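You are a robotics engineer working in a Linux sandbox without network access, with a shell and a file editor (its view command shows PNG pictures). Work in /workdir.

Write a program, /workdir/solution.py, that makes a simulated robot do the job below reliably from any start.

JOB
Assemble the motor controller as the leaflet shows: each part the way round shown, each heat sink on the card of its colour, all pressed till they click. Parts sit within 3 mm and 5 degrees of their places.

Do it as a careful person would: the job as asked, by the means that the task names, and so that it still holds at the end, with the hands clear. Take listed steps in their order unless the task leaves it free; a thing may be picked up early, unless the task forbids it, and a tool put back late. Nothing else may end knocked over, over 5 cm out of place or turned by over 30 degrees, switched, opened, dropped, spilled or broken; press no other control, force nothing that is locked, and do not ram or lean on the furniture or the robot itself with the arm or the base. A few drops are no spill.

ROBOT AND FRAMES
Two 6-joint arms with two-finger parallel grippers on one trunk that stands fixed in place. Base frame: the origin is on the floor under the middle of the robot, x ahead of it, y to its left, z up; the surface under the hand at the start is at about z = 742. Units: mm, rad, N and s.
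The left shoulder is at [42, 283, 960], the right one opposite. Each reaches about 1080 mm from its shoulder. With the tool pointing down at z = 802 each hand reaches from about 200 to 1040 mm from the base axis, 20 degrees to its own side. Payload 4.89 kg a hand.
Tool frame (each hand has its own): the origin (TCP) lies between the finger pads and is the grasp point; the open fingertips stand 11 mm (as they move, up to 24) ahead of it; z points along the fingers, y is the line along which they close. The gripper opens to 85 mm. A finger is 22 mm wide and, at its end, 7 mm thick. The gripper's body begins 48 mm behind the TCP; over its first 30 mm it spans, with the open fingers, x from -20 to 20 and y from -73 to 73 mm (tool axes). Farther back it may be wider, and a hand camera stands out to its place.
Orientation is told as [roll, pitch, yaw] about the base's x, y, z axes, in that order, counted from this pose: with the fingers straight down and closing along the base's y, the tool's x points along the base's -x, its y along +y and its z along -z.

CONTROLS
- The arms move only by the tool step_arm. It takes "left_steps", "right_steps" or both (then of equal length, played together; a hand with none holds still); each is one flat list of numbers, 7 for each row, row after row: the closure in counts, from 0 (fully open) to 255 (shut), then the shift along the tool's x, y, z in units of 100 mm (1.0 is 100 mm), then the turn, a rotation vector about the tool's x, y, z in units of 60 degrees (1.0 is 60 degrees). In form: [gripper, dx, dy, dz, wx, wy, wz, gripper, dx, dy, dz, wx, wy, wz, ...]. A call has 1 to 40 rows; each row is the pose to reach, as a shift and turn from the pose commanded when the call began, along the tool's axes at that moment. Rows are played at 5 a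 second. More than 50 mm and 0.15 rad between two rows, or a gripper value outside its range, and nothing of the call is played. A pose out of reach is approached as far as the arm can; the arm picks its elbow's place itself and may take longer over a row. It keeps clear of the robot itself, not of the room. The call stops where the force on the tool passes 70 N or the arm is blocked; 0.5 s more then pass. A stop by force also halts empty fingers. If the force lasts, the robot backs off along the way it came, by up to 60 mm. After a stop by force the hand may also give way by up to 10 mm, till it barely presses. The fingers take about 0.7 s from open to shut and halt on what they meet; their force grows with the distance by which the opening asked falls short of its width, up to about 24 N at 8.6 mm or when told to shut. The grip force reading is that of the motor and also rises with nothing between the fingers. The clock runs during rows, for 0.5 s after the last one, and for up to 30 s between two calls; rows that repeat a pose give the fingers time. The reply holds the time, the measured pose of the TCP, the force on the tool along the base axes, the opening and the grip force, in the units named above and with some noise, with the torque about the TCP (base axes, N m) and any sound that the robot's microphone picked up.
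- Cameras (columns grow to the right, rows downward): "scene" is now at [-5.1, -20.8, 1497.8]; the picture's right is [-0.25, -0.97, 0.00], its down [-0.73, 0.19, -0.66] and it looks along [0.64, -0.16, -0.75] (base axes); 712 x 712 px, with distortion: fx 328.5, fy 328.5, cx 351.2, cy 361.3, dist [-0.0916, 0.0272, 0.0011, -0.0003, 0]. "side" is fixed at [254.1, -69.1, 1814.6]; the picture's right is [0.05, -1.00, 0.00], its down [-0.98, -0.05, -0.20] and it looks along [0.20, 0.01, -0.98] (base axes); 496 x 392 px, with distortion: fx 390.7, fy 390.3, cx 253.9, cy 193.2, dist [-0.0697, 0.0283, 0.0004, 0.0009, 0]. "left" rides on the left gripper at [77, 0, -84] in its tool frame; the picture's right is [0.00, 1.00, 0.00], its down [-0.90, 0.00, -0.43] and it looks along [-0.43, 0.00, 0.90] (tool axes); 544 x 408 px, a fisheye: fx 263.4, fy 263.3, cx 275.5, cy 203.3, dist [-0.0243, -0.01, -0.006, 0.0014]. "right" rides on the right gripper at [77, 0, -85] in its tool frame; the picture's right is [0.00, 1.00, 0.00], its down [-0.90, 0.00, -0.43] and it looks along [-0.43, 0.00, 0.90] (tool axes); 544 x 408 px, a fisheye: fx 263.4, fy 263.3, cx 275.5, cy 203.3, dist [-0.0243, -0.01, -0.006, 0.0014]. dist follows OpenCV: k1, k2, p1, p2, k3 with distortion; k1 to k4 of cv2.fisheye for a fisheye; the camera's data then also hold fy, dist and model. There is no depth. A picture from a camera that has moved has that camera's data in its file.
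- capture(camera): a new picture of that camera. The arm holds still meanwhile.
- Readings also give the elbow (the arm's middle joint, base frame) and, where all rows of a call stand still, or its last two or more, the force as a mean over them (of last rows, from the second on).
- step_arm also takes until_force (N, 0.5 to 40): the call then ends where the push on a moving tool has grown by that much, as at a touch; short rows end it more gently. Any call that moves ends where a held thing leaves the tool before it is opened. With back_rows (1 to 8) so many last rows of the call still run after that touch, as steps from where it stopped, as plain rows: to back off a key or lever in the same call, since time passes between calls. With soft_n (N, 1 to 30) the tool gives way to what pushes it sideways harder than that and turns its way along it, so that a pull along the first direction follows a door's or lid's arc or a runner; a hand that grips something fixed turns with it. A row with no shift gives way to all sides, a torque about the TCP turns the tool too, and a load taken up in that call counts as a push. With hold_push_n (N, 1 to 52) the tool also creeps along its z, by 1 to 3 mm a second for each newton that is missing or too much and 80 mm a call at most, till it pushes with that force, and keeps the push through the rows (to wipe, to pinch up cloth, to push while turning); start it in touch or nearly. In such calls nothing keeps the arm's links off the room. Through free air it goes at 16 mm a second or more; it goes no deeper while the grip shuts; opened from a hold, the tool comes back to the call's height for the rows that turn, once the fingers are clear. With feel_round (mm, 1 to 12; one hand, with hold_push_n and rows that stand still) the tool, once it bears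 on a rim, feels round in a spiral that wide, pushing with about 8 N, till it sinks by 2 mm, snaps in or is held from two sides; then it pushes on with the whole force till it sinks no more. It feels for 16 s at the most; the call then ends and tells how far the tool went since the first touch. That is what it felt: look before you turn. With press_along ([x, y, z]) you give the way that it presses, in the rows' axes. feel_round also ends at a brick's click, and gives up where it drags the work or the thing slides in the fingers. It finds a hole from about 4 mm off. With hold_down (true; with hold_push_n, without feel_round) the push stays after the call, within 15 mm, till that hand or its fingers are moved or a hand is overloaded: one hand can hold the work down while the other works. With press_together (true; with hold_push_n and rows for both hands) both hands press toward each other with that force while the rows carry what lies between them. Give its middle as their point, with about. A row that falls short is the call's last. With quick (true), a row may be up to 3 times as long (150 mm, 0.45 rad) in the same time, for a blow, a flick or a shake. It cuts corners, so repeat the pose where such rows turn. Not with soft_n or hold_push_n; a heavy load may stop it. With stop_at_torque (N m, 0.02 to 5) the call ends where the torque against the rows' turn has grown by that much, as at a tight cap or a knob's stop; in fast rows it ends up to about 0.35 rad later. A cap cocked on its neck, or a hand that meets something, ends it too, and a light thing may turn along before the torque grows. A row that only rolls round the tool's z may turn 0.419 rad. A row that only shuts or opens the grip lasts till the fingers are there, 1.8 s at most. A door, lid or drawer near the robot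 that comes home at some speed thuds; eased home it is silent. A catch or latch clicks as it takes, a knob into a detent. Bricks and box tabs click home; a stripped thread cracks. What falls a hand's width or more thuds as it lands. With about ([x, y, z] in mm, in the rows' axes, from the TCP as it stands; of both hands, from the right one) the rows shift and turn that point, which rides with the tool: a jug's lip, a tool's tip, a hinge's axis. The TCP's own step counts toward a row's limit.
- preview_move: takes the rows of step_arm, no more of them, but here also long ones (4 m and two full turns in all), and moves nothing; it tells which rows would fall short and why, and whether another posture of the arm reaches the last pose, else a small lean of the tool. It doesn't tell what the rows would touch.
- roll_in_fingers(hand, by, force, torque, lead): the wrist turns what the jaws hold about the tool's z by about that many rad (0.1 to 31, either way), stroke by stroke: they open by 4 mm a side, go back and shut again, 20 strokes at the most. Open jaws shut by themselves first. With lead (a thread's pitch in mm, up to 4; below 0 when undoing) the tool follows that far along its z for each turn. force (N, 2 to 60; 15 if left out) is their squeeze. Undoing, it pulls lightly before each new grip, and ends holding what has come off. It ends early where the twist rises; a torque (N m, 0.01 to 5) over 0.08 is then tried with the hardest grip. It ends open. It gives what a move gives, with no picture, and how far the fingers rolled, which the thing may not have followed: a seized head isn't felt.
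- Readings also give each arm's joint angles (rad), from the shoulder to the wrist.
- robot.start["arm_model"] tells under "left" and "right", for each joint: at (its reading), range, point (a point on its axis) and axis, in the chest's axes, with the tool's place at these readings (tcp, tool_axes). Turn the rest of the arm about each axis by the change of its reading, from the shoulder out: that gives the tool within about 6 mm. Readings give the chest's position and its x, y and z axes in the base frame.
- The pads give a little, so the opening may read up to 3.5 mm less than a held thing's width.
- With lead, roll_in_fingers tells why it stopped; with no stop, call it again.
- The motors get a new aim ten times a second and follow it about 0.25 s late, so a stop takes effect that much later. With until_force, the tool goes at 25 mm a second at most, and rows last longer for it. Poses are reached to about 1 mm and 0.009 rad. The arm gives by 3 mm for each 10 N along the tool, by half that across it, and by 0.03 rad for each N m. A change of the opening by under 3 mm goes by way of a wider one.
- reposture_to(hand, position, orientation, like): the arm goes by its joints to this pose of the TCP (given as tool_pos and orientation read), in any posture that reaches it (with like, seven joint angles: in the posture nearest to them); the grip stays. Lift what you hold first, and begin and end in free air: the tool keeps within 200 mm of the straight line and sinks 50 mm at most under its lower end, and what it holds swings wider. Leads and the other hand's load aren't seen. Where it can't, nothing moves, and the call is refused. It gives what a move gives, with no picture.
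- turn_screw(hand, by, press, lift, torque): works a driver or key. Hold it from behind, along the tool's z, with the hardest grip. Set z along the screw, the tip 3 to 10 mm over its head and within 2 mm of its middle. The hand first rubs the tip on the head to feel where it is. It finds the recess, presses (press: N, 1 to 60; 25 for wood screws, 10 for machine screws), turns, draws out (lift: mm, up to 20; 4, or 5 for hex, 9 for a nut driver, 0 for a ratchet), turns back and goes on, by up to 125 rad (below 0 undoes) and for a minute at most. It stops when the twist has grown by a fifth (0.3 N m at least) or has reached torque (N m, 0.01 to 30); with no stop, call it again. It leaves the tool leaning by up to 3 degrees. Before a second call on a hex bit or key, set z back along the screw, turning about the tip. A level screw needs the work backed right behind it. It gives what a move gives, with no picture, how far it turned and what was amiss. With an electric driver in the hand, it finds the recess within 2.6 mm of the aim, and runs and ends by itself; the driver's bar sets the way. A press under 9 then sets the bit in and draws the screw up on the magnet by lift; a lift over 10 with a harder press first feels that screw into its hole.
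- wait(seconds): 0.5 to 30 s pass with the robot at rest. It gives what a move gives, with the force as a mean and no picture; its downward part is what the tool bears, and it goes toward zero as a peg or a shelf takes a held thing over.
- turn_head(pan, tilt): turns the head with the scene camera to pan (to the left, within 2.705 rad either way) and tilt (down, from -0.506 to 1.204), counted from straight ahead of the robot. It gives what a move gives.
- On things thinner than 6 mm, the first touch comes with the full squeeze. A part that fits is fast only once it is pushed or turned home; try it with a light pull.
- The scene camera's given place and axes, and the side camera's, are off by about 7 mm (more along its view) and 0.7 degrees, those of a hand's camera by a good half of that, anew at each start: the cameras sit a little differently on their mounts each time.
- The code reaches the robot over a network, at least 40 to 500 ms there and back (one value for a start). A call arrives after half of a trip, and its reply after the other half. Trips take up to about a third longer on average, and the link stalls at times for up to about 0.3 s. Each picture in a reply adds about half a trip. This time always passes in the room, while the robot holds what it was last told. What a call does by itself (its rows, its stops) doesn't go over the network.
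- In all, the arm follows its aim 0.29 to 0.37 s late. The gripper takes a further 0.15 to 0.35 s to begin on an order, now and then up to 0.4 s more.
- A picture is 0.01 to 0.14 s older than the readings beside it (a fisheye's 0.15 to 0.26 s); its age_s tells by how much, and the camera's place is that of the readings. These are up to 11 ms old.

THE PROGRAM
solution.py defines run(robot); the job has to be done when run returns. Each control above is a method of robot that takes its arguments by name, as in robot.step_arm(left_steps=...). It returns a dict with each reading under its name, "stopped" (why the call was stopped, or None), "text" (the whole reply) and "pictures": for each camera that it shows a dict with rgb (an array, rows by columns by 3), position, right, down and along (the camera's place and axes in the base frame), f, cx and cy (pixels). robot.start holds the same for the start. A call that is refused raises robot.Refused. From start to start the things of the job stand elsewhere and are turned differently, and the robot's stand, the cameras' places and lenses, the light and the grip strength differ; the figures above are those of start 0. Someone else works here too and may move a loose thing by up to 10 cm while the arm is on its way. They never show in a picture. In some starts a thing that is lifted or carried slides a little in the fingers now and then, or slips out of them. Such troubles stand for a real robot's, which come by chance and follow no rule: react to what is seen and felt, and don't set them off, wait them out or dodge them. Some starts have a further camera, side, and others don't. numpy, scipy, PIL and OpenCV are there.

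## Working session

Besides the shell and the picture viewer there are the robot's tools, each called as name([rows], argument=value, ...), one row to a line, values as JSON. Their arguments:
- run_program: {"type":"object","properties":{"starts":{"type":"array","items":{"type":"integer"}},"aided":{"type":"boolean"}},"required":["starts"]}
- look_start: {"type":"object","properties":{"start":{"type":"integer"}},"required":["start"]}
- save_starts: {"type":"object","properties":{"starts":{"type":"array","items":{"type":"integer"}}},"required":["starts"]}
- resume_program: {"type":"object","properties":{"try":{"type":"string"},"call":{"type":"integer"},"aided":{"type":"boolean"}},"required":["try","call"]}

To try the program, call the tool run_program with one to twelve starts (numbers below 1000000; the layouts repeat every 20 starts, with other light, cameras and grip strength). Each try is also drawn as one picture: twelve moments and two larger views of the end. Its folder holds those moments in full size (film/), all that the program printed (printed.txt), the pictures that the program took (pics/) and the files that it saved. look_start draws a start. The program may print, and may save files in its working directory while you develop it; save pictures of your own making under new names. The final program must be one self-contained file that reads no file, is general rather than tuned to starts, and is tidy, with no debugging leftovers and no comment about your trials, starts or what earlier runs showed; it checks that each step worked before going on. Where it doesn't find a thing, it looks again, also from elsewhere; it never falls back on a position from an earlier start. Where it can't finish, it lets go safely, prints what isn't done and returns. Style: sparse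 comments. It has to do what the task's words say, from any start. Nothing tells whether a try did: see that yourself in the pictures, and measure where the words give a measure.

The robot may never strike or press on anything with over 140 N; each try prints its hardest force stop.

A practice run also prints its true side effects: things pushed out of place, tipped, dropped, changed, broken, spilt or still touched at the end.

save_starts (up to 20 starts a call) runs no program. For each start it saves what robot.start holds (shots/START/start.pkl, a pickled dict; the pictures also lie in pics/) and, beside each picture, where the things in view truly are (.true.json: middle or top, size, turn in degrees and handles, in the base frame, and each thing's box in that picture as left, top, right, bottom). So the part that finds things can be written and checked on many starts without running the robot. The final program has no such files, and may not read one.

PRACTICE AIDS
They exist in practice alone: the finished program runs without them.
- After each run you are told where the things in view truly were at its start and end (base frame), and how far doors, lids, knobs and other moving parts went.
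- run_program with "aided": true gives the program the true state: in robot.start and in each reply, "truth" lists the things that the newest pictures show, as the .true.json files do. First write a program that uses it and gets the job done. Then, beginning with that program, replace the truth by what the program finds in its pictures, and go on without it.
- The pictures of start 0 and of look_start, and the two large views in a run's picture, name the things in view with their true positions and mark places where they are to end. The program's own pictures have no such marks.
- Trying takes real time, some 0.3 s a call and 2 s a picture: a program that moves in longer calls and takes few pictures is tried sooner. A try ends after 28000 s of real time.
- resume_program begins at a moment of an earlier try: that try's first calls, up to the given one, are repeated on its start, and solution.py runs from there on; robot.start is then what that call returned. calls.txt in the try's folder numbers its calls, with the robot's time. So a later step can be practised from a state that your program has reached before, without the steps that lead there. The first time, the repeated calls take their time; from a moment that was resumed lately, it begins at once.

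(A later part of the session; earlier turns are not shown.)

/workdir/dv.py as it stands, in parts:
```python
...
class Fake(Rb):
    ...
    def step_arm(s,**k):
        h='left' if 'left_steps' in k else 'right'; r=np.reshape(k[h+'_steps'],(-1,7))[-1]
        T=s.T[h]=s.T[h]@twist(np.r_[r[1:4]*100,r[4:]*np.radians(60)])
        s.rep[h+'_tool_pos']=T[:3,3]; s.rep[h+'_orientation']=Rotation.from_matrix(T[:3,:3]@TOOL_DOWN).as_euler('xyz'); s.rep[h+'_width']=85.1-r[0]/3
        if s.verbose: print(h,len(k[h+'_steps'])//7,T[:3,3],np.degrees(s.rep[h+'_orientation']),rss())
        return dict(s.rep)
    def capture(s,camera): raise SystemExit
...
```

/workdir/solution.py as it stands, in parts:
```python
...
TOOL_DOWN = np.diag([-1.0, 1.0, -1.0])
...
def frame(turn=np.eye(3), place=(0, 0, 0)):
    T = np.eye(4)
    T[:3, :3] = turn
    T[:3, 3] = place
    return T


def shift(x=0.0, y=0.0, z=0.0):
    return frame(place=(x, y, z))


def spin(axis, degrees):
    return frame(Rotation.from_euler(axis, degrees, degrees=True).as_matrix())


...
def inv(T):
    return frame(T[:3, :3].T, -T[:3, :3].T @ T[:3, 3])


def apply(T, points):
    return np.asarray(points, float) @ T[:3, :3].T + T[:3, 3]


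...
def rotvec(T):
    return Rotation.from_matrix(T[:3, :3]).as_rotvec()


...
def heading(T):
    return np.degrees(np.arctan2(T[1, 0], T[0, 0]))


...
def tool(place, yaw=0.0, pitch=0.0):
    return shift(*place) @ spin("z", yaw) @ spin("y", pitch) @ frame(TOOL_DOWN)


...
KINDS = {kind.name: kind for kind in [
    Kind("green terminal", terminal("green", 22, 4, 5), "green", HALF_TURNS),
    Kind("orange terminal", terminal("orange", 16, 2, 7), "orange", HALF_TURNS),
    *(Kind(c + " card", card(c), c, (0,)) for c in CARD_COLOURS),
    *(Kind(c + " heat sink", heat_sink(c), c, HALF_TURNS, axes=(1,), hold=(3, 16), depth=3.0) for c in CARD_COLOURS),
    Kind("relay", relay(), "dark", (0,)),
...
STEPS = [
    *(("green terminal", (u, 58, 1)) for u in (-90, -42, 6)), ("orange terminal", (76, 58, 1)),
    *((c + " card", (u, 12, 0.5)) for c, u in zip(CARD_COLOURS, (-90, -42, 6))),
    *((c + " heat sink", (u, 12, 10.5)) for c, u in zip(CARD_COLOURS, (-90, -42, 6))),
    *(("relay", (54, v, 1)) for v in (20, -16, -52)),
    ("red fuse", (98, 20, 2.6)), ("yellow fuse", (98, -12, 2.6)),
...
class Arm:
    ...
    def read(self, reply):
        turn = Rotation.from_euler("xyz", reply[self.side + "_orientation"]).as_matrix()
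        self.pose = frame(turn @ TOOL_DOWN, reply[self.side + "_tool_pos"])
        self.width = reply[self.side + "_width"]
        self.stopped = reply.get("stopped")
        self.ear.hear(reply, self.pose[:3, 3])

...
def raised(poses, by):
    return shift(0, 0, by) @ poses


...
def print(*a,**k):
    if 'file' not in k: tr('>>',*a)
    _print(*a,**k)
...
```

```bash
cd /workdir && cat > probe10.py <<'EOF'

np.set_printoptions(precision=1,suppress=True)
def run(robot):
    S=robot.start; rd=lambda S: frame(Rotation.from_euler('xyz',S['right_orientation']).as_matrix()@TOOL_DOWN,S['right_tool_pos']); aim=[rd(S)]; H=[]
    def go(poses,w,**k):
        rows=[]
        for P in poses:
            s=inv(aim[0])@P; rows+=[float(np.clip(3*(85.1-w),0,255)),*map(float,s[:3,3]/100),*map(float,rotvec(s)/np.radians(60))]
        r=robot.step_arm(right_steps=rows,**k); aim[0]=rd(r) if k else poses[-1]
        if r.get('heard'): print('heard',r['heard'])
        return r
    def line(b,n=5):
        a=aim[0]; rv=rotvec(b@inv(a))
        return [frame(Rotation.from_rotvec(rv*t).as_matrix()@a[:3,:3],a[:3,3]+(b[:3,3]-a[:3,3])*t) for t in np.arange(1,n+1)/n]+[b]*2
    def show(tag,word):
        t=robot.capture(camera='right')['truth']
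        print(tag,[(x['centre'],x['yaw'],x['tilt'],x['foot_top_z']) for x in t if word in x['name']])
    def press(x,y,z,f,word):
        G=frame(R0,(x,y,z+24.2)); go(line(raised(aim[0],860-aim[0][2,3])),0); go(line(raised(G,860-G[2,3])),0); go(line(raised(G,8)),0)
        go(line(raised(G,-6),5)[:5],0,until_force=5); r=go([aim[0]]*8,0,hold_push_n=f); z=r['right_tool_pos'],r['right_wrist_force']
        go(line(raised(aim[0],40)),0); show('%s %s'%(f,z),word)
    go(line(raised(aim[0],30)),22); R0=tool((0,0,0),round(heading(aim[0]@frame(TOOL_DOWN))/90)*90)[:3,:3]
    show('start','proc'); show('start','relay')
    for y,f in ((-112,10),(-112,20),(-112,35),(-112,50),(-94,20),(-124,20),(-112,20)): press(565,y,780 if y>-100 else 777,f,'proc')
    for x in (635,599,563): press(x,-254,793,20,'relay')
EOF
cat src/[a-y]_*.py probe10.py > solution.py
```

```text
(no output)
```

resume_program(try="runs/035_start33", call=390, aided=true)

```text
start 33: the program ran to its end; ended at 978 s after 73 calls; force stops 0; side effects: none; picture: runs/037_start33/film.png
truly, at the start (base frame, mm): red driver card middle [340.0, -11.0, 750.0], turned -69.0 degrees; red heat sink middle [664.0, 76.0, 750.0], turned 1.0 degrees; purple driver card middle [488.0, -243.0, 750.0], turned -166.0 degrees; purple heat sink middle [507.0, -13.0, 750.0], turned 81.0 degrees; blue driver card middle [780.0, 134.0, 750.0], turned -137.0 degrees; blue heat sink middle [705.0, 29.0, 750.0], turned -125.0 degrees; green terminal block middle [544.0, -407.0, 752.0], turned 89.0 degrees; green terminal block middle [750.0, -99.0, 752.0], turned -82.0 degrees; green terminal block middle [754.0, -535.0, 752.0], turned -54.0 degrees; orange terminal block middle [381.0, -253.0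, 752.0], turned -177.0 degrees; black relay middle [492.0, -107.0, 756.0], turned 111.0 degrees; black relay middle [672.0, -389.0, 756.0], turned 137.0 degrees; black relay middle [429.0, -277.0, 756.0], turned 151.0 degrees; red blade fuse middle [694.0, -338.0, 746.0], turned 178.0 degrees; yellow blade fuse middle [735.0, -211.0, 744.0], turned 22.0 degrees; processor module middle [628.0, 149.0, 749.0], turned 8.0 degrees
truly, at the end (base frame, mm): red driver card middle [627.0, -110.0, 772.0], turned -90.0 degrees; red heat sink middle [627.0, -110.0, 784.0], turned 90.0 degrees; purple driver card middle [627.0, -158.0, 772.0], turned -90.0 degrees; purple heat sink middle [627.0, -158.0, 784.0], turned 90.0 degrees; blue driver card middle [627.0, -206.0, 772.0], turned -90.0 degrees; blue heat sink middle [627.0, -206.0, 784.0], turned -89.0 degrees; green terminal block middle [673.0, -206.0, 775.0], turned 90.0 degrees; green terminal block middle [673.0, -110.0, 775.0], turned -90.0 degrees; green terminal block middle [673.0, -158.0, 775.0], turned -90.0 degrees; orange terminal block middle [673.0, -276.0, 775.0], turned -90.0 degrees; black relay middle [635.0, -254.0, 779.0], turned -89.0 degrees; black relay middle [563.0, -254.0, 779.0], turned -90.0 degrees; black relay middle [599.0, -254.0, 779.0], turned -90.0 degrees; red blade fuse middle [635.0, -298.0, 775.0], turned 90.0 degrees; yellow blade fuse middle [603.0, -298.0, 776.0], turned 90.0 degrees; processor module middle [565.0, -111.0, 771.0], turned -90.0 degrees
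start [([565.0, -111.0, 775.0], -90.0, 4, [766.0, 784.0])]
start [([635.0, -253.0, 779.0], -89.0, 2, [765.0, 793.0]), ([564.0, -254.0, 779.0], -90.0, 2, [765.0, 793.0]), ([599.0, -254.0, 779.0], -90.0, 1, [765.0, 793.0])]
10 ([565.9, -110.1, 801.9], [-1.9, 1.7, 8.3]) [([565.0, -111.0, 774.0], -90.0, 3, [766.0, 782.0])]
20 ([564.3, -112.5, 800.7], [-5.9, 0.4, 19.6]) [([565.0, -111.0, 773.0], -90.0, 0, [766.0, 780.0])]
35 ([565.2, -113.1, 798.4], [-9.1, -4.3, 34.2]) [([565.0, -111.0, 771.0], -90.0, 0, [764.0, 778.0])]
50 ([564.9, -112.7, 798.4], [-11.0, -9.3, 50.5]) [([565.0, -111.0, 771.0], -90.0, 0, [764.0, 778.0])]
20 ([564.1, -93.7, 801.6], [-4.9, -2.3, 19.7]) [([565.0, -111.0, 771.0], -90.0, 0, [764.0, 778.0])]
20 ([565.1, -124.5, 798.7], [-4.4, -2.9, 19.6]) [([565.0, -111.0, 771.0], -90.0, 0, [764.0, 778.0])]
20 ([565.0, -111.5, 798.6], [-5.1, -2.2, 18.9]) [([565.0, -111.0, 771.0], -90.0, 0, [764.0, 778.0])]
20 ([635.3, -254.0, 816.4], [-3.5, -3.8, 18.9]) [([635.0, -254.0, 779.0], -89.0, 0, [765.0, 793.0]), ([564.0, -254.0, 779.0], -90.0, 2, [765.0, 793.0]), ([599.0, -254.0, 779.0], -90.0, 1, [765.0, 793.0])]
20 ([598.5, -254.2, 816.2], [-5.6, -1.6, 19.5]) [([635.0, -254.0, 779.0], -89.0, 0, [765.0, 793.0]), ([564.0, -254.0, 779.0], -90.0, 2, [765.0, 793.0]), ([599.0, -254.0, 779.0], -90.0, 0, [765.0, 793.0])]
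20 ([563.3, -253.4, 816.5], [-5.9, -1.1, 20.0]) [([635.0, -254.0, 779.0], -89.0, 0, [765.0, 793.0]), ([563.0, -254.0, 779.0], -90.0, 0, [765.0, 793.0]), ([599.0, -254.0, 779.0], -90.0, 0, [765.0, 793.0])]
```

```bash
cd /workdir && tail -8 runs/035_start33/trace.txt | sed 's/  */ /g' | cut -c1-150; python - <<'EOF'
s=open('probe10.py').read()
i=s.index('    def press(')
s=s[:i]+'''    def press(name,foot,word):
        kind=KINDS[name]; top=apply(shift(615,-200,763.6)@spin('z',-90),np.add(foot,(0,0,kind.top)))
        G=frame(R0,top+(0,0,24.2)); go(line(raised(aim[0],860-aim[0][2,3])),0); go(line(raised(G,860-G[2,3])),0); go(line(raised(G,8)),0)
        go(line(raised(G,-6),5)[:5],0,until_force=5); out=[]
        for f in (5,20,35,5):
            r=go([aim[0]]*8,0,hold_push_n=f); out.append('%.1f (%.0f)'%(r['right_tool_pos'][2]-G[2,3],r['right_wrist_force'][2]))
        go(line(raised(aim[0],40)),0)
        t=robot.capture(camera='right')['truth']
        print(name,*out,[(x['centre'],x['yaw'],x['tilt']) for x in t if word in x['name'] and np.hypot(*(x['centre']-top)[:2])<8])
    go(line(raised(aim[0],30)),22); R0=tool((0,0,0),round(heading(aim[0]@frame(TOOL_DOWN))/90)*90)[:3,:3]
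    for name,foot in STEPS[::-1]:
        if 'card' not in name: press(name,foot,'')
'''
open('probe11.py','w').write(s)
EOF
cat src/[a-y]_*.py probe11.py > solution.py
```

```text
 909 #425 pic 55 insert right 
 909 #425 grip moved [-0.7 0.1 0.4] [-0.1 1.6 0. ] q 0.86
 913 #428 reach [ 567.2 -291.7 811.1] err [-0.2 0.6 0.1] [ 0.2 -0.2 -0.3]
 915 #429 unti=4 [ 567.4 -292.1 798. ] F [-1.6 0.5 -2.6] w 17.9 snap touch 
 917 #430 hold=14 [ 567.5 -292. 797.8] F [-8.2 -0.7 16.2] w 17.9 
 921 #433 board q 0.80
 927 #435 >> All 19 parts have clicked in.
 927 #435 end cpu 178
```

```bash
cd /workdir && wc -l src/*.py && cat mk.sh && cat probe11.py && cat devlog.py
```

```text
  284 src/a_geom.py
  195 src/b_models.py
  248 src/c_see.py
  165 src/d_arm.py
  153 src/e_bench.py
  104 src/e_stray.py
  198 src/f_plan.py
  519 src/g_job.py
 1866 total
cd /workdir; cat src/[a-y]_*.py devlog.py > solution.py; python -m pyflakes solution.py 2>/dev/null | head

np.set_printoptions(precision=1,suppress=True)
def run(robot):
    S=robot.start; rd=lambda S: frame(Rotation.from_euler('xyz',S['right_orientation']).as_matrix()@TOOL_DOWN,S['right_tool_pos']); aim=[rd(S)]; H=[]
    def go(poses,w,**k):
        rows=[]
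        for P in poses:
            s=inv(aim[0])@P; rows+=[float(np.clip(3*(85.1-w),0,255)),*map(float,s[:3,3]/100),*map(float,rotvec(s)/np.radians(60))]
        r=robot.step_arm(right_steps=rows,**k); aim[0]=rd(r) if k else poses[-1]
        if r.get('heard'): print('heard',r['heard'])
        return r
    def line(b,n=5):
        a=aim[0]; rv=rotvec(b@inv(a))
        return [frame(Rotation.from_rotvec(rv*t).as_matrix()@a[:3,:3],a[:3,3]+(b[:3,3]-a[:3,3])*t) for t in np.arange(1,n+1)/n]+[b]*2
    def show(tag,word):
        t=robot.capture(camera='right')['truth']
        print(tag,[(x['centre'],x['yaw'],x['tilt'],x['foot_top_z']) for x in t if word in x['name']])
    def press(name,foot,word):
        kind=KINDS[name]; top=apply(shift(615,-200,763.6)@spin('z',-90),np.add(foot,(0,0,kind.top)))
        G=frame(R0,top+(0,0,24.2)); go(line(raised(aim[0],860-aim[0][2,3])),0); go(line(raised(G,860-G[2,3])),0); go(line(raised(G,8)),0)
        go(line(raised(G,-6),5)[:5],0,until_force=5); out=[]
        for f in (5,20,35,5):
            r=go([aim[0]]*8,0,hold_push_n=f); out.append('%.1f (%.0f)'%(r['right_tool_pos'][2]-G[2,3],r['right_wrist_force'][2]))
        go(line(raised(aim[0],40)),0)
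        t=robot.capture(camera='right')['truth']
        print(name,*out,[(x['centre'],x['yaw'],x['tilt']) for x in t if word in x['name'] and np.hypot(*(x['centre']-top)[:2])<8])
    go(line(raised(aim[0],30)),22); R0=tool((0,0,0),round(heading(aim[0]@frame(TOOL_DOWN))/90)*90)[:3,:3]
    for name,foot in STEPS[::-1]:
        if 'card' not in name: press(name,foot,'')


import resource, pickle, time, traceback, sys
np.set_printoptions(precision=1,suppress=True,linewidth=200)
CAP=2300; LOG=[]; TAG=['']; EV=[]; JOB=[]; OUT=open('trace.txt','w'); NOW=[0]; NC=[0]
def tr(*a): print('%4.0f #%d'%(NOW[0],NC[0]),*a,file=OUT,flush=True)
_print=print
def print(*a,**k):
    if 'file' not in k: tr('>>',*a)
    _print(*a,**k)
def short(t):
    t=str(t or '').split('hand): ')[-1].split('; the commanded')[0]
    return 'touch' if 'changed by as much' in t else t[:90]
class Spy:
    def __init__(s,r): s.r=r; s.start=r.start; s.Refused=r.Refused
    def __getattr__(s,n):
        def f(**k):
            if NOW[0]>CAP: raise RuntimeError('dev cap')
            NC[0]+=1; rep=getattr(s.r,n)(**k); NOW[0]=rep.get('time',NOW[0])
            if n=='capture':
                d=rep['pictures'][k['camera']]
                if not JOB[0].bench: return rep
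                arm=JOB[0].right if k['camera']=='right' else JOB[0].left
                st=[f.name for f in traceback.extract_stack() if f.name not in('g','visit','explore','picture','f')]; tg=st[-1]
                LOG.append(dict(tag=tg,part=TAG[0],hand=k['camera'],pic={a:b for a,b in d.items() if a!='truth'},tool=arm.pose,width=arm.width,mount=arm.mount,truth=rep.get('truth'),call=NC[0],board=JOB[0].bench.board,fitted=[(kk.name,f) for kk,f in JOB[0].bench.fitted]))
                tr('pic',len(LOG)-1,tg,k['camera'],rep.get('heard') or '',[a for a in rep if len(LOG)==1] or '')
            elif n=='step_arm':
                h='left' if 'left_steps' in k else 'right'; o=' '.join('%s=%s'%(a[:4],b) for a,b in k.items() if 'steps' not in a and a!='press_along')
                for a,v in rep.items():
                    if 'out of reach' in a: tr('  SHORT',h,np.array(rep[h+'_tool_pos']),str(v)[:150])
                if o or rep.get('stopped') or rep.get('heard'):
                    tr('  ',o,np.array(rep[h+'_tool_pos']),'F',np.array(rep[h+'_wrist_force']),'w',rep[h+'_width'],rep.get('heard') or '',short(rep.get('stopped')),[v for a,v in rep.items() if 'first touch' in a] or '')
            return rep
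        return f
def wrapm(cls,name,before=None,after=None):
    f=getattr(cls,name)
    def g(*a,**k):
        if before: before(*a,**k)
        r=f(*a,**k)
        if after: after(r,*a,**k)
        return r
    setattr(cls,name,g)
def lean(T): return np.degrees(np.arccos(np.clip(-T[2,2],-1,1)))
def six(T): return np.r_[T[:3,3],np.degrees(rotvec(T))]
def _fit(job,kind,foot): TAG[0]=kind.name; tr('=====',kind.name,foot,'cpu %.0f'%time.process_time(),resource.getrusage(0).ru_maxrss>>10)
wrapm(Job,'fit',_fit,lambda *a: dump())
wrapm(Job,'plan_for',None,lambda r,job,part,*a: tr('plan',part.middle,'fit %.2f e %.2f d %.0f up %.2f yaw %.0f'%(part.fit,part.edges,part.distance,part.pose[2,2],heading(part.pose)),r[0] and '%s %s sc %.2f w %.0f lean %.0f/%.0f tip %s'%(r[0].arm.side,'direct' if r[0].direct else 'RAKE' if isinstance(r[0],Rake) else 'table %s up %.2f'%(r[0].goal[:2,3],r[0].goal[2,2]),r[0].score,r[0].width,lean(r[0].pick),lean(r[0].goal@inv(part.pose)@r[0].pick),apply(inv(part.pose)@r[0].pick,[0,0,fingertip(r[0].width)]))))
def _cg(r,job,pic,kind,held,*a):
    LOG[-1].update(held0=held,held=r if isinstance(r,np.ndarray) else None)
    if isinstance(r,np.ndarray): tr('  grip moved',apply(r,kind.shape.centre)-apply(held,kind.shape.centre),np.degrees(rotvec(r@inv(held))),'q %.2f'%job.quality)
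wrapm(Job,'check_grip',None,_cg)
wrapm(Job,'search',None,lambda r,job,names,*a: len(names)>1 and tr('loose',[(p.kind.name,*map(int,p.middle[:2]),round(float(p.fit),2)) for p in job.bench.loose]))
_cal=calibrate
def calibrate(*a):
    r=_cal(*a); tr('cal',len(a[0]),six(r[0]),six(inv(CAMERA_MOUNT)@r[1]),'q %.2f'%r[2]); return r
def _reach(r,arm,pose): tr('  reach',pose[:3,3],'err',arm.pose[:3,3]-pose[:3,3],np.degrees(rotvec(arm.pose@inv(pose))))
wrapm(Arm,'reach',None,_reach)
wrapm(Job,'__init__',None,lambda r,job,*a: JOB.append(job))
def dump():
    b=JOB[0].bench
    pickle.dump((LOG,b and dict(board=b.board,bare=np.packbits(b.bare),loose=[(p.kind.name,p.pose,p.eye,p.fit,p.distance) for p in b.loose],fitted=[(k.name,f) for k,f in b.fitted])),open('log.pkl','wb'))
wrapm(Job,'insert',None,lambda r,job,*a: tr('  board q %.2f'%job.board_quality))
wrapm(Job,'suspects',None,lambda r,job,kind,*a: tr('suspects',kind.name,r))
wrapm(Stray,'__init__',None,lambda r,p,views,near: (tr('stray',near,p.middle,p.pose[2,:3],'fit %.2f'%p.fit),LOG[-1].update(stray=p.pose)))
wrapm(Planner,'clear_away',None,lambda r,pl: tr('clear_away',r and '%s sc %.2f w %.0f lean %.0f tilt %.0f at %s to %s up %s'%(r.arm.side,r.score,r.width,lean(r.pick),angle(r.grips.square) if hasattr(r,'grips') else -1,r.pick[:3,3],r.goal[:2,3],r.goal[2,:3])))
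wrapm(Job,'pick',None,lambda r,job,part,plan,*a: tr('  picked w',plan.arm.width))
_ti=Trouble.__init__
def _tinit(s,m): print('TROUBLE',m[:100]) if 'right way round' not in m else None; _ti(s,m)
Trouble.__init__=_tinit
_run=run
def run(robot):
    try: _run(Spy(robot))
    except Exception: tr(traceback.format_exc()); _print(traceback.format_exc()[-700:])
    finally: tr('end cpu %.0f'%time.process_time()); dump()
```

```bash
cd /workdir && cat src/g_job.py
```

```text
SURVEY_STANCES = [(yaw, pitch, 150) for yaw in range(0, 360, 45) for pitch in (5, 30)]
NEAR_STANCES = [(yaw, pitch, 105) for yaw in range(0, 360, 45) for pitch in (0, 25)]
CALIBRATION_STANCES = [(0, 38, 115), (90, 25, 140), (70, -10, 105), (0, 0, 100), (-60, 40, 95), (-90, 5, 140)]
CARRY_HEIGHT = 64.0


class Lookout:
    """Moves the hands about the table and keeps track of what lies where."""

    def __init__(self, robot):
        self.robot, self.ear, self.bench = robot, Ear(), None
        self.right, self.left = self.arms = [Arm(robot, side, self.ear) for side in ("right", "left")]
        self.right.keep_clear_of(self.left)
        self.left.keep_clear_of(self.right)
        self.eyes, self.doubts = [], []

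    def travel(self, arm, room, goal, load=np.zeros((0, 3)), opening=None):
        """Go up, across and down to a tool pose, clear of all that is known."""
        width = arm.width if opening is None else opening
        points = np.vstack([gripper_points(width, 0)[0], load])

        def above(pose, extra):
            return raised(pose, max(room.table + CARRY_HEIGHT + extra - apply(pose, points)[:, 2].min(), 0))

        def tightest(stops):
            poses = [pose for a, b in zip(stops, stops[1:]) for pose in arm.path(a, b, 12)]
            return room.clearance(arm, np.array(stops[:1] + poses), width, 0, load).min()

        routes = []
        for extra in (0, 50, 130):
            start, end = above(arm.aim, extra), above(goal, extra)
            hub = shift(*(0.25 * (start[:3, 3] + end[:3, 3]) + (220, 0.2 * arm.base[1], 0.5 * end[2, 3] + 20)))
            turned = [hub @ frame(pose[:3, :3]) for pose in (start, end)]
            routes += [[start, end], [start, hub @ tool((0, 0, 0), heading(start @ frame(TOOL_DOWN))), end], [start, *turned, end]]
        limit = min(4, *(tightest([stop]) - 1 for stop in (above(arm.aim, 0), above(goal, 0))))
        route = next((stops for stops in routes if tightest(stops) >= limit), None) or max(routes, key=tightest)
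        if tightest(route) < limit - 6:
            raise Trouble("no clear way")
        if route[0][2, 3] > arm.aim[2, 3] + 1:
            arm.go(route[0], settle=1)
        arm.go(*route[1:], opening=opening)
        if route[-1][2, 3] > goal[2, 3] + 0.5:
            arm.go(goal)

    def visit(self, arm, room, view, opening=30):
        """Take a picture from a tool pose, or from as near to it as the arm gets."""
        try:
            self.travel(arm, room, view, opening=opening)
        except Trouble:
            self.eyes.append((view @ arm.mount)[:3, 3])
        picture = arm.picture()
        self.eyes.append(picture.eye)
        return picture

    def park(self, arm):
        if not arm.parked:
            try:
                self.travel(arm, Room(self.bench), PARKING[arm.side])
            except Trouble:
                arm.move(raised(arm.aim, max(self.bench.table + 200 - arm.aim[2, 3], 0)))
                arm.reposture(PARKING[arm.side])
        arm.parked = True

    def use(self, arm):
        """Make way for an arm, and see to it that its camera's place is known."""
        self.park(self.left if arm is self.right else self.right)
        arm.parked = False
        if not arm.calibrated:
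            self.calibrate(arm)

    def best_view(self, arm, room, interest, stances):
        """The reachable view that shows most of what is of interest, and how much that is."""
        interest = cv2.resize(np.float32(interest), None, fx=0.1, fy=0.1, interpolation=cv2.INTER_AREA)
        places = self.bench.cells[5::10, 5::10] + room.table * UP
        nearby = level_grid((-400, -400), (401, 401), 0, 20.0)
        best = 0, None
        for yaw, pitch, height in stances:
            view = tool((0, 0, height), yaw, pitch)
            picture = arm.view(arm.first_view[0], view, 30)
            shown = cv2.erode(np.uint8(Bench.shows_well(picture, nearby)), np.ones((3, 3), np.uint8))
            shown = shown * np.exp(1 - np.linalg.norm(nearby - picture.eye, axis=2) / 300)
            gain = cv2.filter2D(interest, -1, np.float32(shown), borderType=cv2.BORDER_CONSTANT)
            gain *= (1 + 0.1 * view[:3, 0] @ arm.aim[:3, 0]) / (1 + np.linalg.norm(places - arm.aim[:3, 3], axis=2) / 3000)
            for eye in self.eyes:
                gain *= 1 - 0.6 * np.exp(-((places + picture.eye - eye) ** 2).sum(2) / 70 ** 2)
            better = gain > best[0] + 0.01
            poses = np.tile(view, (better.sum(), 1, 1))
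            poses[:, :3, 3] += places[better]
            gain = gain[better] * (room.clearance(arm, poses, 30) > 8)
            if gain.max(initial=0) > best[0]:
                best = gain.max(), poses[gain.argmax()]
        return best

    def overviews(self):
        for arm in self.arms:
            yield arm.picture()
        for pan in (-0.3, 0.1, -0.7):
            self.robot.turn_head(pan=pan, tilt=0.85)
            picture = Picture(self.robot.capture(camera="scene")["pictures"]["scene"])
            yield balance(picture, table_hue(picture))

    def find_board(self):
        boards = (spot_board(picture, TABLE_Z) for picture in self.overviews())
        board = next((board for board in boards if board is not None), None)
        if board is None:
            raise Trouble("the board is not in sight")
        self.bench = Bench(board)
        for arm in self.arms:
            self.bench.mark_bare(balance(arm.view(*arm.first_view), arm.hue))
        self.use(self.right)

    def calibrate(self, arm):
        """Look at the board from all sides, to find where exactly it and the arm's camera are."""
        bench, pictures, room = self.bench, [], Room(self.bench)
        for yaw, pitch, height in CALIBRATION_STANCES:
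            stances = [(yaw + turn, pitch, height) for turn in (0, -20, 20)]
            gain, view = self.best_view(arm, room, bench.on_plate(bench.cells, -9), stances)
            if gain > 15:
                pictures.append(self.visit(arm, room, view))
        if len(pictures) < 3:
            raise Trouble(f"the {arm.side} hand cannot see enough of the board")
        known = any(other.calibrated for other in self.arms)
        sigma = (0.2, 0.2, 0.2, 1e-3, 1e-3, 1e-3) if known else (10, 10, 2, 1e-3, 1e-3, 0.05)
        board, mount, quality = calibrate(pictures, bench.board, arm.mount, sigma)
        if quality < 0.5:
            raise Trouble("the pictures of the board do not agree")
        arm.mount, arm.calibrated = mount, True
        if not known:
            self.bench = Bench(board)
            self.bench.mark_bare(balance(arm.view(*arm.first_view), arm.hue))
        for picture in pictures:
            self.bench.take_in(picture)

    def explore(self, arm, interest, stances, least, focus=None):
        """Take one more look at what is of interest; gives the picture, or None if no view is worth it."""
        room = Room(self.bench)
        gain, view = self.best_view(arm, room, interest, stances)
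        if gain < least:
            return None
        self.use(arm)
        picture = self.visit(arm, room, view)
        self.bench.take_in(picture, focus)
        return picture

    def look_about(self, arm, place):
        self.bench.searched &= ~self.bench.around(place, 150)
        self.explore(arm, self.bench.around(place, 70), NEAR_STANCES, 0.1, place)

    def candidates(self, kind):
        def trust(part):
            doubts = sum(np.linalg.norm(part.middle - place) < 15 for place in self.doubts)
            return part.fit - max(np.linalg.norm(part.middle - self.bench.board[:3, 3]) - 420, 0) / 600 - 0.12 * doubts

        return sorted((part for part in self.bench.loose if part.kind is kind and trust(part) > 0.5), key=trust, reverse=True)

    def search(self, wanted):
        """Look over the table until so many parts of each kind are in sight or no new view is left."""
        bench = self.bench
        area = bench.around(bench.board[:3, 3], 480) & (cv2.dilate(np.uint8(bench.bare), np.ones((101, 101), np.uint8)) > 0)
        for arm in self.arms:
            for _ in range(14):
                if all(sum(part.fit > 0.6 for part in self.candidates(kind)) >= count for kind, count in wanted.items()):
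                    return
                if not self.explore(arm, area & ~bench.searched, SURVEY_STANCES, 10):
                    break

    def suspects(self, kind, area, looks):
        """Look over an area for anything of a kind's size and colours; gives the likeliest places."""
        bench = self.bench
        cells = bench.cells[::2, ::2][area[::2, ::2]]
        points = np.concatenate([cells + (bench.table + height) * UP for height in (5, 15, 28, 40)])
        heat, views, shown = np.zeros(len(points)), np.full(len(points), 0.5), np.zeros(area.shape)
        for _ in range(looks):
            picture = self.explore(self.right, area * 0.25 ** shown, SURVEY_STANCES, 5)
            if not picture:
                break
            seen = bench.shows_well(picture, points, False)
            below = np.append(picture.eye[:2], bench.table + 20)
            heat[seen] += Evidence(picture, bench, kind, below, 280, 1.2).heat(points[seen])
            views += seen
            shown += bench.shows_well(picture, bench.cells + bench.table * UP)
        heat, places = heat / views, []
        while heat.max() > 0.15 and len(places) < 3:
            places.append(points[heat.argmax()])
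            heat[np.linalg.norm(points - places[-1], axis=1) < 35] = 0
        return places

    def examine(self, kind, place):
        """Look at a place from above and from three sides; gives the part that lies there, or None."""
        bench, room, views = self.bench, Room(self.bench), []
        poses = np.array([tool(place, yaw, pitch) @ shift(0, 0, -85) for yaw in range(0, 360, 20) for pitch in (-12, 5, 25)])
        arm = max(self.arms, key=lambda arm: min((room.clearance(arm, poses, 70) > 5).sum(), 12))
        poses = poses[room.clearance(arm, poses, 70) > 5]
        if len(poses) < 4:
            return None
        self.use(arm)
        eyes = (poses @ arm.mount)[:, :3, 3]
        novelty = eyes[:, 2] + 20 * poses[:, :3, 0] @ arm.aim[:3, 0]
        for _ in range(4):
            picture = self.visit(arm, room, poses[novelty.argmax()], 70)
            bench.mark_bare(picture)
            views.append(Evidence(picture, bench, kind, place, 60, 0.8))
            novelty = np.minimum(novelty, np.linalg.norm(eyes - eyes[novelty.argmax()], axis=1))
        points = np.concatenate([level_grid(place - 24, place + 24, bench.table + height, 2.0) for height in range(3, 55, 3)])
        points = points.reshape(-1, 3)
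        part = Stray(views, points[np.prod([0.1 + view.heat(points) for view in views], 0).argmax()])
        return part if part.fit > 0.25 else None


class Job(Lookout):
    """Takes the parts one by one and fits them."""

    def __init__(self, robot):
        super().__init__(robot)
        self.effort = 0

    def hunt(self, kind, area, looks):
        """Look for a part that lies anyhow, and move it to an open place on the table."""
        bench, known = self.bench, len(self.candidates(kind))
        places = self.suspects(kind, area, looks)
        if len(self.candidates(kind)) > known:
            return
        others = [part for part in bench.loose if part.kind is not kind and (part.fit > 0.8 or part.certain)]
        bench.loose = others + self.candidates(kind)
        for part in filter(None, (self.examine(kind, place) for place in places)):
            planner = Planner(bench, part, self.arms)
            if plan := planner.clear_away():
                self.use(plan.arm)
                bench.upset.add(kind)
                return self.carry_out(part, plan, planner.room)

    def locate(self, kind):
        """The parts of a kind that are in sight; while one is missing, the search gets ever wider."""
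        bench = self.bench
        wanted = bench.needs(kind) if kind in bench.upset else 1
        self.search({kind: wanted})
        while len(self.candidates(kind)) < wanted and self.effort < 4:
            self.effort += 1
            if self.effort in (1, 3):
                self.hunt(kind, bench.on_plate(bench.cells, 25), 3)
            elif self.effort == 2:
                bench.upset.add(kind)
                bench.searched[:], self.doubts = False, []
            else:
                table = cv2.morphologyEx(np.uint8(bench.bare), cv2.MORPH_CLOSE, np.ones((35, 35), np.uint8)) > 0
                self.hunt(kind, table & bench.around(bench.board[:3, 3], 400), 10)
            self.search({kind: wanted})
        if not self.candidates(kind):
            raise Trouble(f"no {kind.name} is in sight")
        return self.candidates(kind)

    def plan_for(self, part, foot, reluctance):
        planner = Planner(self.bench, part, self.arms)
        return planner.choose(foot, reluctance), planner.room

    def approach(self, kind, foot, reluctance):
        """Find a part and a grip on it, and hover over it with a close look taken; gives the part, plan and room."""
        bench = self.bench
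        for part in self.locate(kind):
            plan, room = self.plan_for(part, foot, reluctance)
            if plan:
                break
        else:
            part = self.candidates(kind)[0]
            unknown = bench.around(part.middle, 170) & ~bench.bare | bench.around(part.middle, 40)
            any(self.explore(arm, unknown, NEAR_STANCES + SURVEY_STANCES, 0.5, part.middle) for arm in self.arms)
            self.doubts.append(part.middle)
            raise Trouble(f"no room to grip the {kind.name}")
        for _ in range(4):
            arm = plan.arm
            self.use(arm)
            views = [view for view in plan.looks if room.clearance(arm, view[None], plan.width, 8)[0] > 2
                     and all(np.linalg.norm((view @ arm.mount)[:3, 3] - eye) > 12 for eye in self.eyes)]
            if views:
                bench.take_in(self.visit(arm, room, views[0], max(plan.width + 16, 45)), part.middle)
            else:
                self.look_about(arm, part.middle)
            near = [other for other in self.candidates(kind) if np.linalg.norm(other.middle - part.middle) < 120]
            if not any(other.certain for other in near):
                self.doubts.append(part.middle)
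            if not near:
                raise Trouble(f"the {kind.name} is not where it was seen")
            part = min(near, key=lambda other: np.linalg.norm(other.middle - part.middle))
            plan, room = self.plan_for(part, foot, reluctance)
            if not plan:
                raise Trouble(f"no room to grip the {kind.name}")
            if plan.arm is arm and part.certain and np.array_equal(part.eye, self.eyes[-1]):
                return part, plan, room
        raise Trouble(f"no clear look at the {kind.name}")

    def pick(self, part, plan, room):
        """Grip the part; gives its pose in the tool frame."""
        arm, kind, rough = plan.arm, part.kind, plan.grips.rough
        spare = room.clearance(arm, plan.pick[None], plan.width, PLAY)[0]
        self.bench.failed_picks.append(plan.pick)
        self.travel(arm, room, raised(plan.pick, 36), opening=plan.width + 2 * (PLAY + min(spare - 1, 4.5)))
        arm.reach(raised(plan.pick, 36))
        self.effort, self.eyes = 0, []
        flat = apply(part.pose, kind.shape.corners)[:, 2].max() < self.bench.table + 8 and not plan.direct
        for _ in range(2):
            arm.aim = arm.pose
            if not arm.move(raised(plan.pick, -1.2 * flat), until_force=5) or arm.pose[2, 3] < plan.pick[2, 3] + 1:
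                break
        if arm.pose[2, 3] > plan.pick[2, 3] + (5 if rough else 1.5 if arm.stopped else 2.5):
            arm.move(raised(arm.aim, 45))
            raise Trouble(f"the hand was held up over the {kind.name}")
        arm.grip(0)
        self.bench.take_away(part)
        if not arm.holds or (abs(arm.width - plan.width + 1) > 2.5 and not rough):
            arm.grip(arm.width + 8)
            arm.move(raised(arm.aim, 50))
            self.look_about(arm, part.middle)
            raise Trouble(f"the fingers missed the {kind.name}")
        self.bench.failed_picks.pop()
        held = inv(arm.pose) @ part.pose @ inv(plan.grips.square)
        return held if rough else squared(kind, held)

    def carry(self, arm, room, kind, held, goal):
        """Bring the held part to a pose."""
        self.travel(arm, room, goal @ inv(held), apply(held, kind.shape.corners))
        if not arm.holds:
            raise Trouble(f"the {kind.name} slipped out")

    def set_down(self, arm, room, kind, held, goal):
        self.carry(arm, room, kind, held, raised(goal, 14))
        arm.move(raised(goal, -25) @ inv(held), until_force=2, step=2.5, settle=0)
        place = apply(arm.pose @ held, kind.shape.centre)
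        arm.grip(arm.width + 12)
        arm.move(raised(arm.aim, 55))
        self.look_about(arm, place)

    def rake(self, part, plan, room):
        """Draw the part over the table with the fingertips."""
        arm = plan.arm
        self.bench.failed_picks.append(plan.pick)
        self.travel(arm, room, raised(plan.pick, 36), opening=plan.width)
        arm.reach(raised(plan.pick, 36))
        self.effort, self.eyes = 0, []
        if arm.move(plan.pick, until_force=3) or arm.pose[2, 3] < plan.pick[2, 3] + 2:
            arm.move(plan.goal, until_force=6)
            self.bench.take_away(part)
        place = (part.middle + apply(arm.pose @ inv(plan.pick), part.middle)) / 2
        arm.move(raised(arm.aim, 55))
        self.look_about(arm, place)

    def check_grip(self, picture, kind, held):
        """The held part's pose in the tool frame as the picture shows it."""
        sigma = 1.5, 0.5, 0.8, 0.01, 0.04, 0.01
        pose, quality = refine([picture], kind.shape, picture.tool @ held, sigma, picture.tool)
        self.quality = quality
        return inv(picture.tool) @ pose

    def insert(self, arm, room, kind, held, foot, goal):
        """Put the held part into its seat and let go of it."""
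        bench = self.bench
        turn = min(kind.turns, key=lambda t: angle(inv(goal) @ bench.board @ spin("z", t)))
        place = shift(*foot) @ (frame(bench.board[:3, :3].T @ goal[:3, :3]) if kind.round else spin("z", turn))
        self.carry(arm, room, kind, held, raised(bench.board @ place, kind.depth + 10))
        latched = self.ear.latched
        for _ in range(3):
            picture = arm.picture()
            held = self.check_grip(picture, kind, held)
            picture.blinds.append((kind.shape, arm.pose @ held))
            sigma = 1.5, 1.5, 0.3, 0.002, 0.002, 0.004
            board, self.board_quality = refine([picture], bench.assembly(foot, 75), bench.board, sigma, reaches=(3, 2, 1.5))
            seated = board @ place @ inv(held)
            arm.reach(raised(seated, kind.depth + 3))
            arm.aim = arm.pose
            arm.move(raised(seated, -2), until_force=4, step=3, settle=0)
            for force in (14, 20):
                on_rim = arm.pose[2, 3] > seated[2, 3] + kind.depth - 2.5 and self.ear.latched <= latched
                feel = {"feel_round": 1.5 if kind.name == "processor" else 3} if on_rim else {}
                arm.play([arm.aim] * (3 if feel else 6), hold_push_n=force, press_along=list(map(float, -arm.aim[2, :3])), **feel)
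                if self.ear.latched > latched:
                    break
            if self.ear.latched > latched or arm.pose[2, 3] < seated[2, 3] + 0.4 * kind.depth:
                # The fingertips draw back as they open, which would lift the part if the hand did not push.
                arm.play([raised(arm.aim, -1.2)])
                arm.grip(arm.width + 2 * PLAY + 0.2)
                arm.move(raised(arm.aim, 30), settle=1)
                return
            arm.go(raised(seated, kind.depth + 10))
        raise Trouble(f"the {kind.name} does not go in")

    def press_home(self, kind, foot):
        """Press on a part in its seat with the shut fingertips; gives whether it clicked or stands at its height."""
        arm, latched = self.right, self.ear.latched
        self.use(arm)
        room, top = Room(self.bench), self.bench.board @ shift(*foot) @ shift(0, 0, kind.top)
        poses = np.array([top @ tool((0, 0, fingertip(0)), yaw) for yaw in (0, 180)])
        pose = poses[(np.minimum(room.clearance(arm, poses, 0), 3) + poses[:, :3, 0] @ arm.aim[:3, 0]).argmax()]
        self.travel(arm, room, raised(pose, 14), opening=0)
        touched = not arm.move(raised(pose, -5), until_force=6, step=3, settle=0)
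        for force in (20, 35):
            if touched and self.ear.latched <= latched:
                arm.play([arm.aim] * 6, hold_push_n=force)
        level = abs(arm.pose[2, 3] - pose[2, 3]) < 2.5
        arm.move(raised(arm.aim, 30), settle=1)
        return self.ear.latched > latched or level

    def looks_seated(self, kind, foot):
        seat = apply(self.bench.board @ shift(*foot), kind.shape.centre)
        self.bench.fitted.remove((kind, foot))
        try:
            part = self.examine(kind, seat)
        finally:
            self.bench.fitted.append((kind, foot))
        return part is not None and np.linalg.norm(part.middle - seat) < 3

    def secure(self):
        """After a pop, press the parts near it home again; one that is out of its seat counts as not fitted."""
        bench, place = self.bench, self.ear.popped_at
        if place is None:
            return
        self.ear.popped_at = None
        topmost = {foot[:2]: (kind, foot) for kind, foot in bench.fitted}.values()
        near = sorted(topmost, key=lambda step: np.linalg.norm((apply(bench.board, step[1]) - place)[:2]))[:4]
        for in_seat, step in itertools.product((self.press_home, self.looks_seated), near):
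            with contextlib.suppress(Trouble):
                if self.ear.latched < len(bench.fitted) and step in bench.fitted and not in_seat(*step):
                    bench.fitted.remove(step)
                    bench.upset.add(step[0])

    def carry_out(self, part, plan, room, foot=None):
        """Click the part into its seat, or move it on the table, as the plan has it."""
        if isinstance(plan, Rake):
            return self.rake(part, plan, room)
        arm, kind, held = plan.arm, part.kind, self.pick(part, plan, room)
        snaps = self.ear.snaps
        try:
            if not plan.direct:
                return self.set_down(arm, room, kind, held, plan.goal)
            self.insert(arm, room, kind, held, foot, plan.goal)
            if self.ear.snaps == snaps:
                self.press_home(kind, foot)
            if self.ear.snaps == snaps:
                raise Trouble(f"the {kind.name} does not click")
        except Trouble:
            self.bench.upset.add(kind)
            if arm.holds:
                spot = next(Planner(self.bench, part, [arm]).clear_spots(1))
                self.set_down(arm, room, kind, held, shift(*(spot[:2, 3] - part.middle[:2])) @ part.pose)
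            else:
                self.look_about(arm, arm.pose[:3, 3])
            raise

    def fit(self, kind, foot):
        self.effort, self.eyes, self.doubts, moves = 0, [], [], 0
        trouble = Trouble(f"the {kind.name} cannot be gripped the right way round")
        for tries in range(1, 15):
            try:
                part, plan, room = self.approach(kind, foot, 0.4 * (1 + moves))
                self.carry_out(part, plan, room, foot)
                if plan.direct:
                    return self.bench.fitted.append((kind, foot))
                moves += 1
            except Trouble as why:
                trouble = why
                self.let_go()
                if tries % 4 == 0:
                    self.withdraw()
        raise trouble

    def let_go(self):
        """Lower whatever a hand still holds till it rests on something, and leave it there."""
        for arm in self.arms:
            if arm.holds:
                arm.move(raised(arm.aim, self.bench.table - arm.aim[2, 3]), until_force=3, step=4, settle=0)
                arm.grip(arm.width + 8)
                arm.move(raised(arm.aim, 60))

    def prepare(self):
        for tries_left in (2, 1, 0):
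            try:
                if not self.right.calibrated:
                    self.find_board()
                return self.search({kind: self.bench.needs(kind) for kind in KINDS.values()})
            except Trouble:
                if not tries_left and not self.right.calibrated:
                    raise

    def steps_left(self):
        fitted = self.bench.fitted if self.bench else []
        return [(KINDS[name], foot) for name, foot in STEPS if (KINDS[name], foot) not in fitted]

    def withdraw(self):
        for arm in self.arms if self.bench else ():
            with contextlib.suppress(Trouble):
                self.let_go()
                self.park(arm)


def squared(kind, held):
    """Where a part comes to lie in the tool frame once the pads have shut on it."""
    middle = (kind.hold_low + kind.hold_high) / 2
    across = max((s * held[:3, axis] for axis in (0, 1) for s in (-1, 1)), key=lambda v: v[1])
    turn = np.eye(3) if kind.round else Rotation.align_vectors([(0, 1, 0)], [across])[0].as_matrix()
    return frame(turn @ held[:3, :3], apply(held, middle) * (1, 0, 1)) @ shift(*-middle)


def run(robot):
    job = Job(robot)
    try:
        job.prepare()
        for _ in range(len(STEPS) + 5):
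            if job.steps_left():
                job.fit(*job.steps_left()[0])
                job.secure()
    except Trouble as why:
        print(f"Stopped: {why}.")
    job.withdraw()
    if job.steps_left():
        print(f"Not fitted: {', '.join(kind.name for kind, _ in job.steps_left())}.")
    elif job.ear.latched < len(STEPS):
        print("Not done: a part came loose and did not click again.")
    else:
        print(f"All {len(STEPS)} parts have clicked in.")
```

resume_program(try="runs/035_start33", call=433, aided=true)

```text
start 33: the program ran to its end; ended at 1240 s after 161 calls; force stops 0; side effects: none; picture: runs/038_start33/film.png
truly, at the start (base frame, mm): red driver card middle [340.0, -11.0, 750.0], turned -69.0 degrees; red heat sink middle [664.0, 76.0, 750.0], turned 1.0 degrees; purple driver card middle [488.0, -243.0, 750.0], turned -166.0 degrees; purple heat sink middle [507.0, -13.0, 750.0], turned 81.0 degrees; blue driver card middle [780.0, 134.0, 750.0], turned -137.0 degrees; blue heat sink middle [705.0, 29.0, 750.0], turned -125.0 degrees; green terminal block middle [544.0, -407.0, 752.0], turned 89.0 degrees; green terminal block middle [750.0, -99.0, 752.0], turned -82.0 degrees; green terminal block middle [754.0, -535.0, 752.0], turned -54.0 degrees; orange terminal block middle [381.0, -253.0, 752.0], turned -177.0 degrees; black relay middle [492.0, -107.0, 756.0], turned 111.0 degrees; black relay middle [672.0, -389.0, 756.0], turned 137.0 degrees; black relay middle [429.0, -277.0, 756.0], turned 151.0 degrees; red blade fuse middle [694.0, -338.0, 746.0], turned 178.0 degrees; yellow blade fuse middle [735.0, -211.0, 744.0], turned 22.0 degrees; processor module middle [628.0, 149.0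, 749.0], turned 8.0 degrees
truly, at the end (base frame, mm): red driver card middle [627.0, -110.0, 772.0], turned -90.0 degrees; red heat sink middle [627.0, -110.0, 784.0], turned 90.0 degrees; purple driver card middle [627.0, -158.0, 772.0], turned -90.0 degrees; purple heat sink middle [627.0, -158.0, 784.0], turned 90.0 degrees; blue driver card middle [627.0, -206.0, 772.0], turned -90.0 degrees; blue heat sink middle [627.0, -206.0, 784.0], turned -89.0 degrees; green terminal block middle [673.0, -206.0, 775.0], turned 90.0 degrees; green terminal block middle [673.0, -110.0, 775.0], turned -90.0 degrees; green terminal block middle [673.0, -158.0, 775.0], turned -90.0 degrees; orange terminal block middle [673.0, -276.0, 775.0], turned -90.0 degrees; black relay middle [635.0, -254.0, 779.0], turned -89.0 degrees; black relay middle [563.0, -254.0, 779.0], turned -90.0 degrees; black relay middle [599.0, -254.0, 779.0], turned -90.0 degrees; yellow blade fuse middle [603.0, -298.0, 775.0], turned 90.0 degrees; processor module middle [565.0, -111.0, 771.0], turned -90.0 degrees; display module middle [565.0, -166.0, 771.0], turned -90.0 degrees
knob -0.2 (5) -0.3 (20) -0.4 (34) -0.2 (4) []
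knob -0.4 (4) -0.5 (19) -0.6 (35) -0.4 (6) []
processor 1.4 (6) -1.2 (17) -2.8 (35) -2.3 (6) [([565.0, -111.0, 771.0], -90.0, 0)]
display 1.6 (6) 1.3 (20) 1.0 (34) 1.4 (6) [([565.0, -166.0, 771.0], -90.0, 0)]
yellow fuse -0.5 (5) -1.3 (21) -1.8 (34) -0.8 (6) [([603.0, -298.0, 775.0], 90.0, 0)]
red fuse -0.7 (4) -1.2 (20) -1.4 (34) -0.8 (6) [([635.0, -298.0, 775.0], 90.0, 0)]
relay 0.1 (4) -0.3 (21) -0.5 (36) -0.5 (5) [([563.0, -254.0, 779.0], -90.0, 0)]
relay -0.3 (6) -0.5 (18) -0.6 (34) -0.4 (6) [([599.0, -254.0, 779.0], -90.0, 0)]
relay -0.4 (6) -0.6 (19) -0.7 (35) -0.5 (5) [([635.0, -254.0, 779.0], -89.0, 0)]
blue heat sink 1.6 (4) 1.5 (20) 1.4 (36) 1.6 (6) [([627.0, -206.0, 772.0], -90.0, 0), ([627.0, -206.0, 784.0], -89.0, 0)]
purple heat sink 1.3 (4) 1.2 (18) 1.1 (37) 1.3 (5) [([627.0, -158.0, 772.0], -90.0, 0), ([627.0, -158.0, 784.0], 90.0, 0)]
red heat sink 1.4 (4) 1.3 (21) 1.2 (34) 1.4 (5) [([627.0, -110.0, 772.0], -90.0, 0), ([627.0, -110.0, 784.0], 90.0, 0)]
orange terminal -0.3 (5) -0.4 (20) -0.7 (36) -0.4 (4) [([673.0, -276.0, 775.0], -90.0, 0)]
green terminal -0.4 (6) -0.5 (20) -0.6 (34) -0.4 (4) [([673.0, -206.0, 775.0], 90.0, 0)]
green terminal -0.5 (5) -0.6 (20) -0.7 (37) -0.5 (4) [([673.0, -158.0, 775.0], -90.0, 0)]
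green terminal -0.3 (5) -0.4 (20) -0.5 (37) -0.3 (4) [([673.0, -110.0, 775.0], -90.0, 0)]
```

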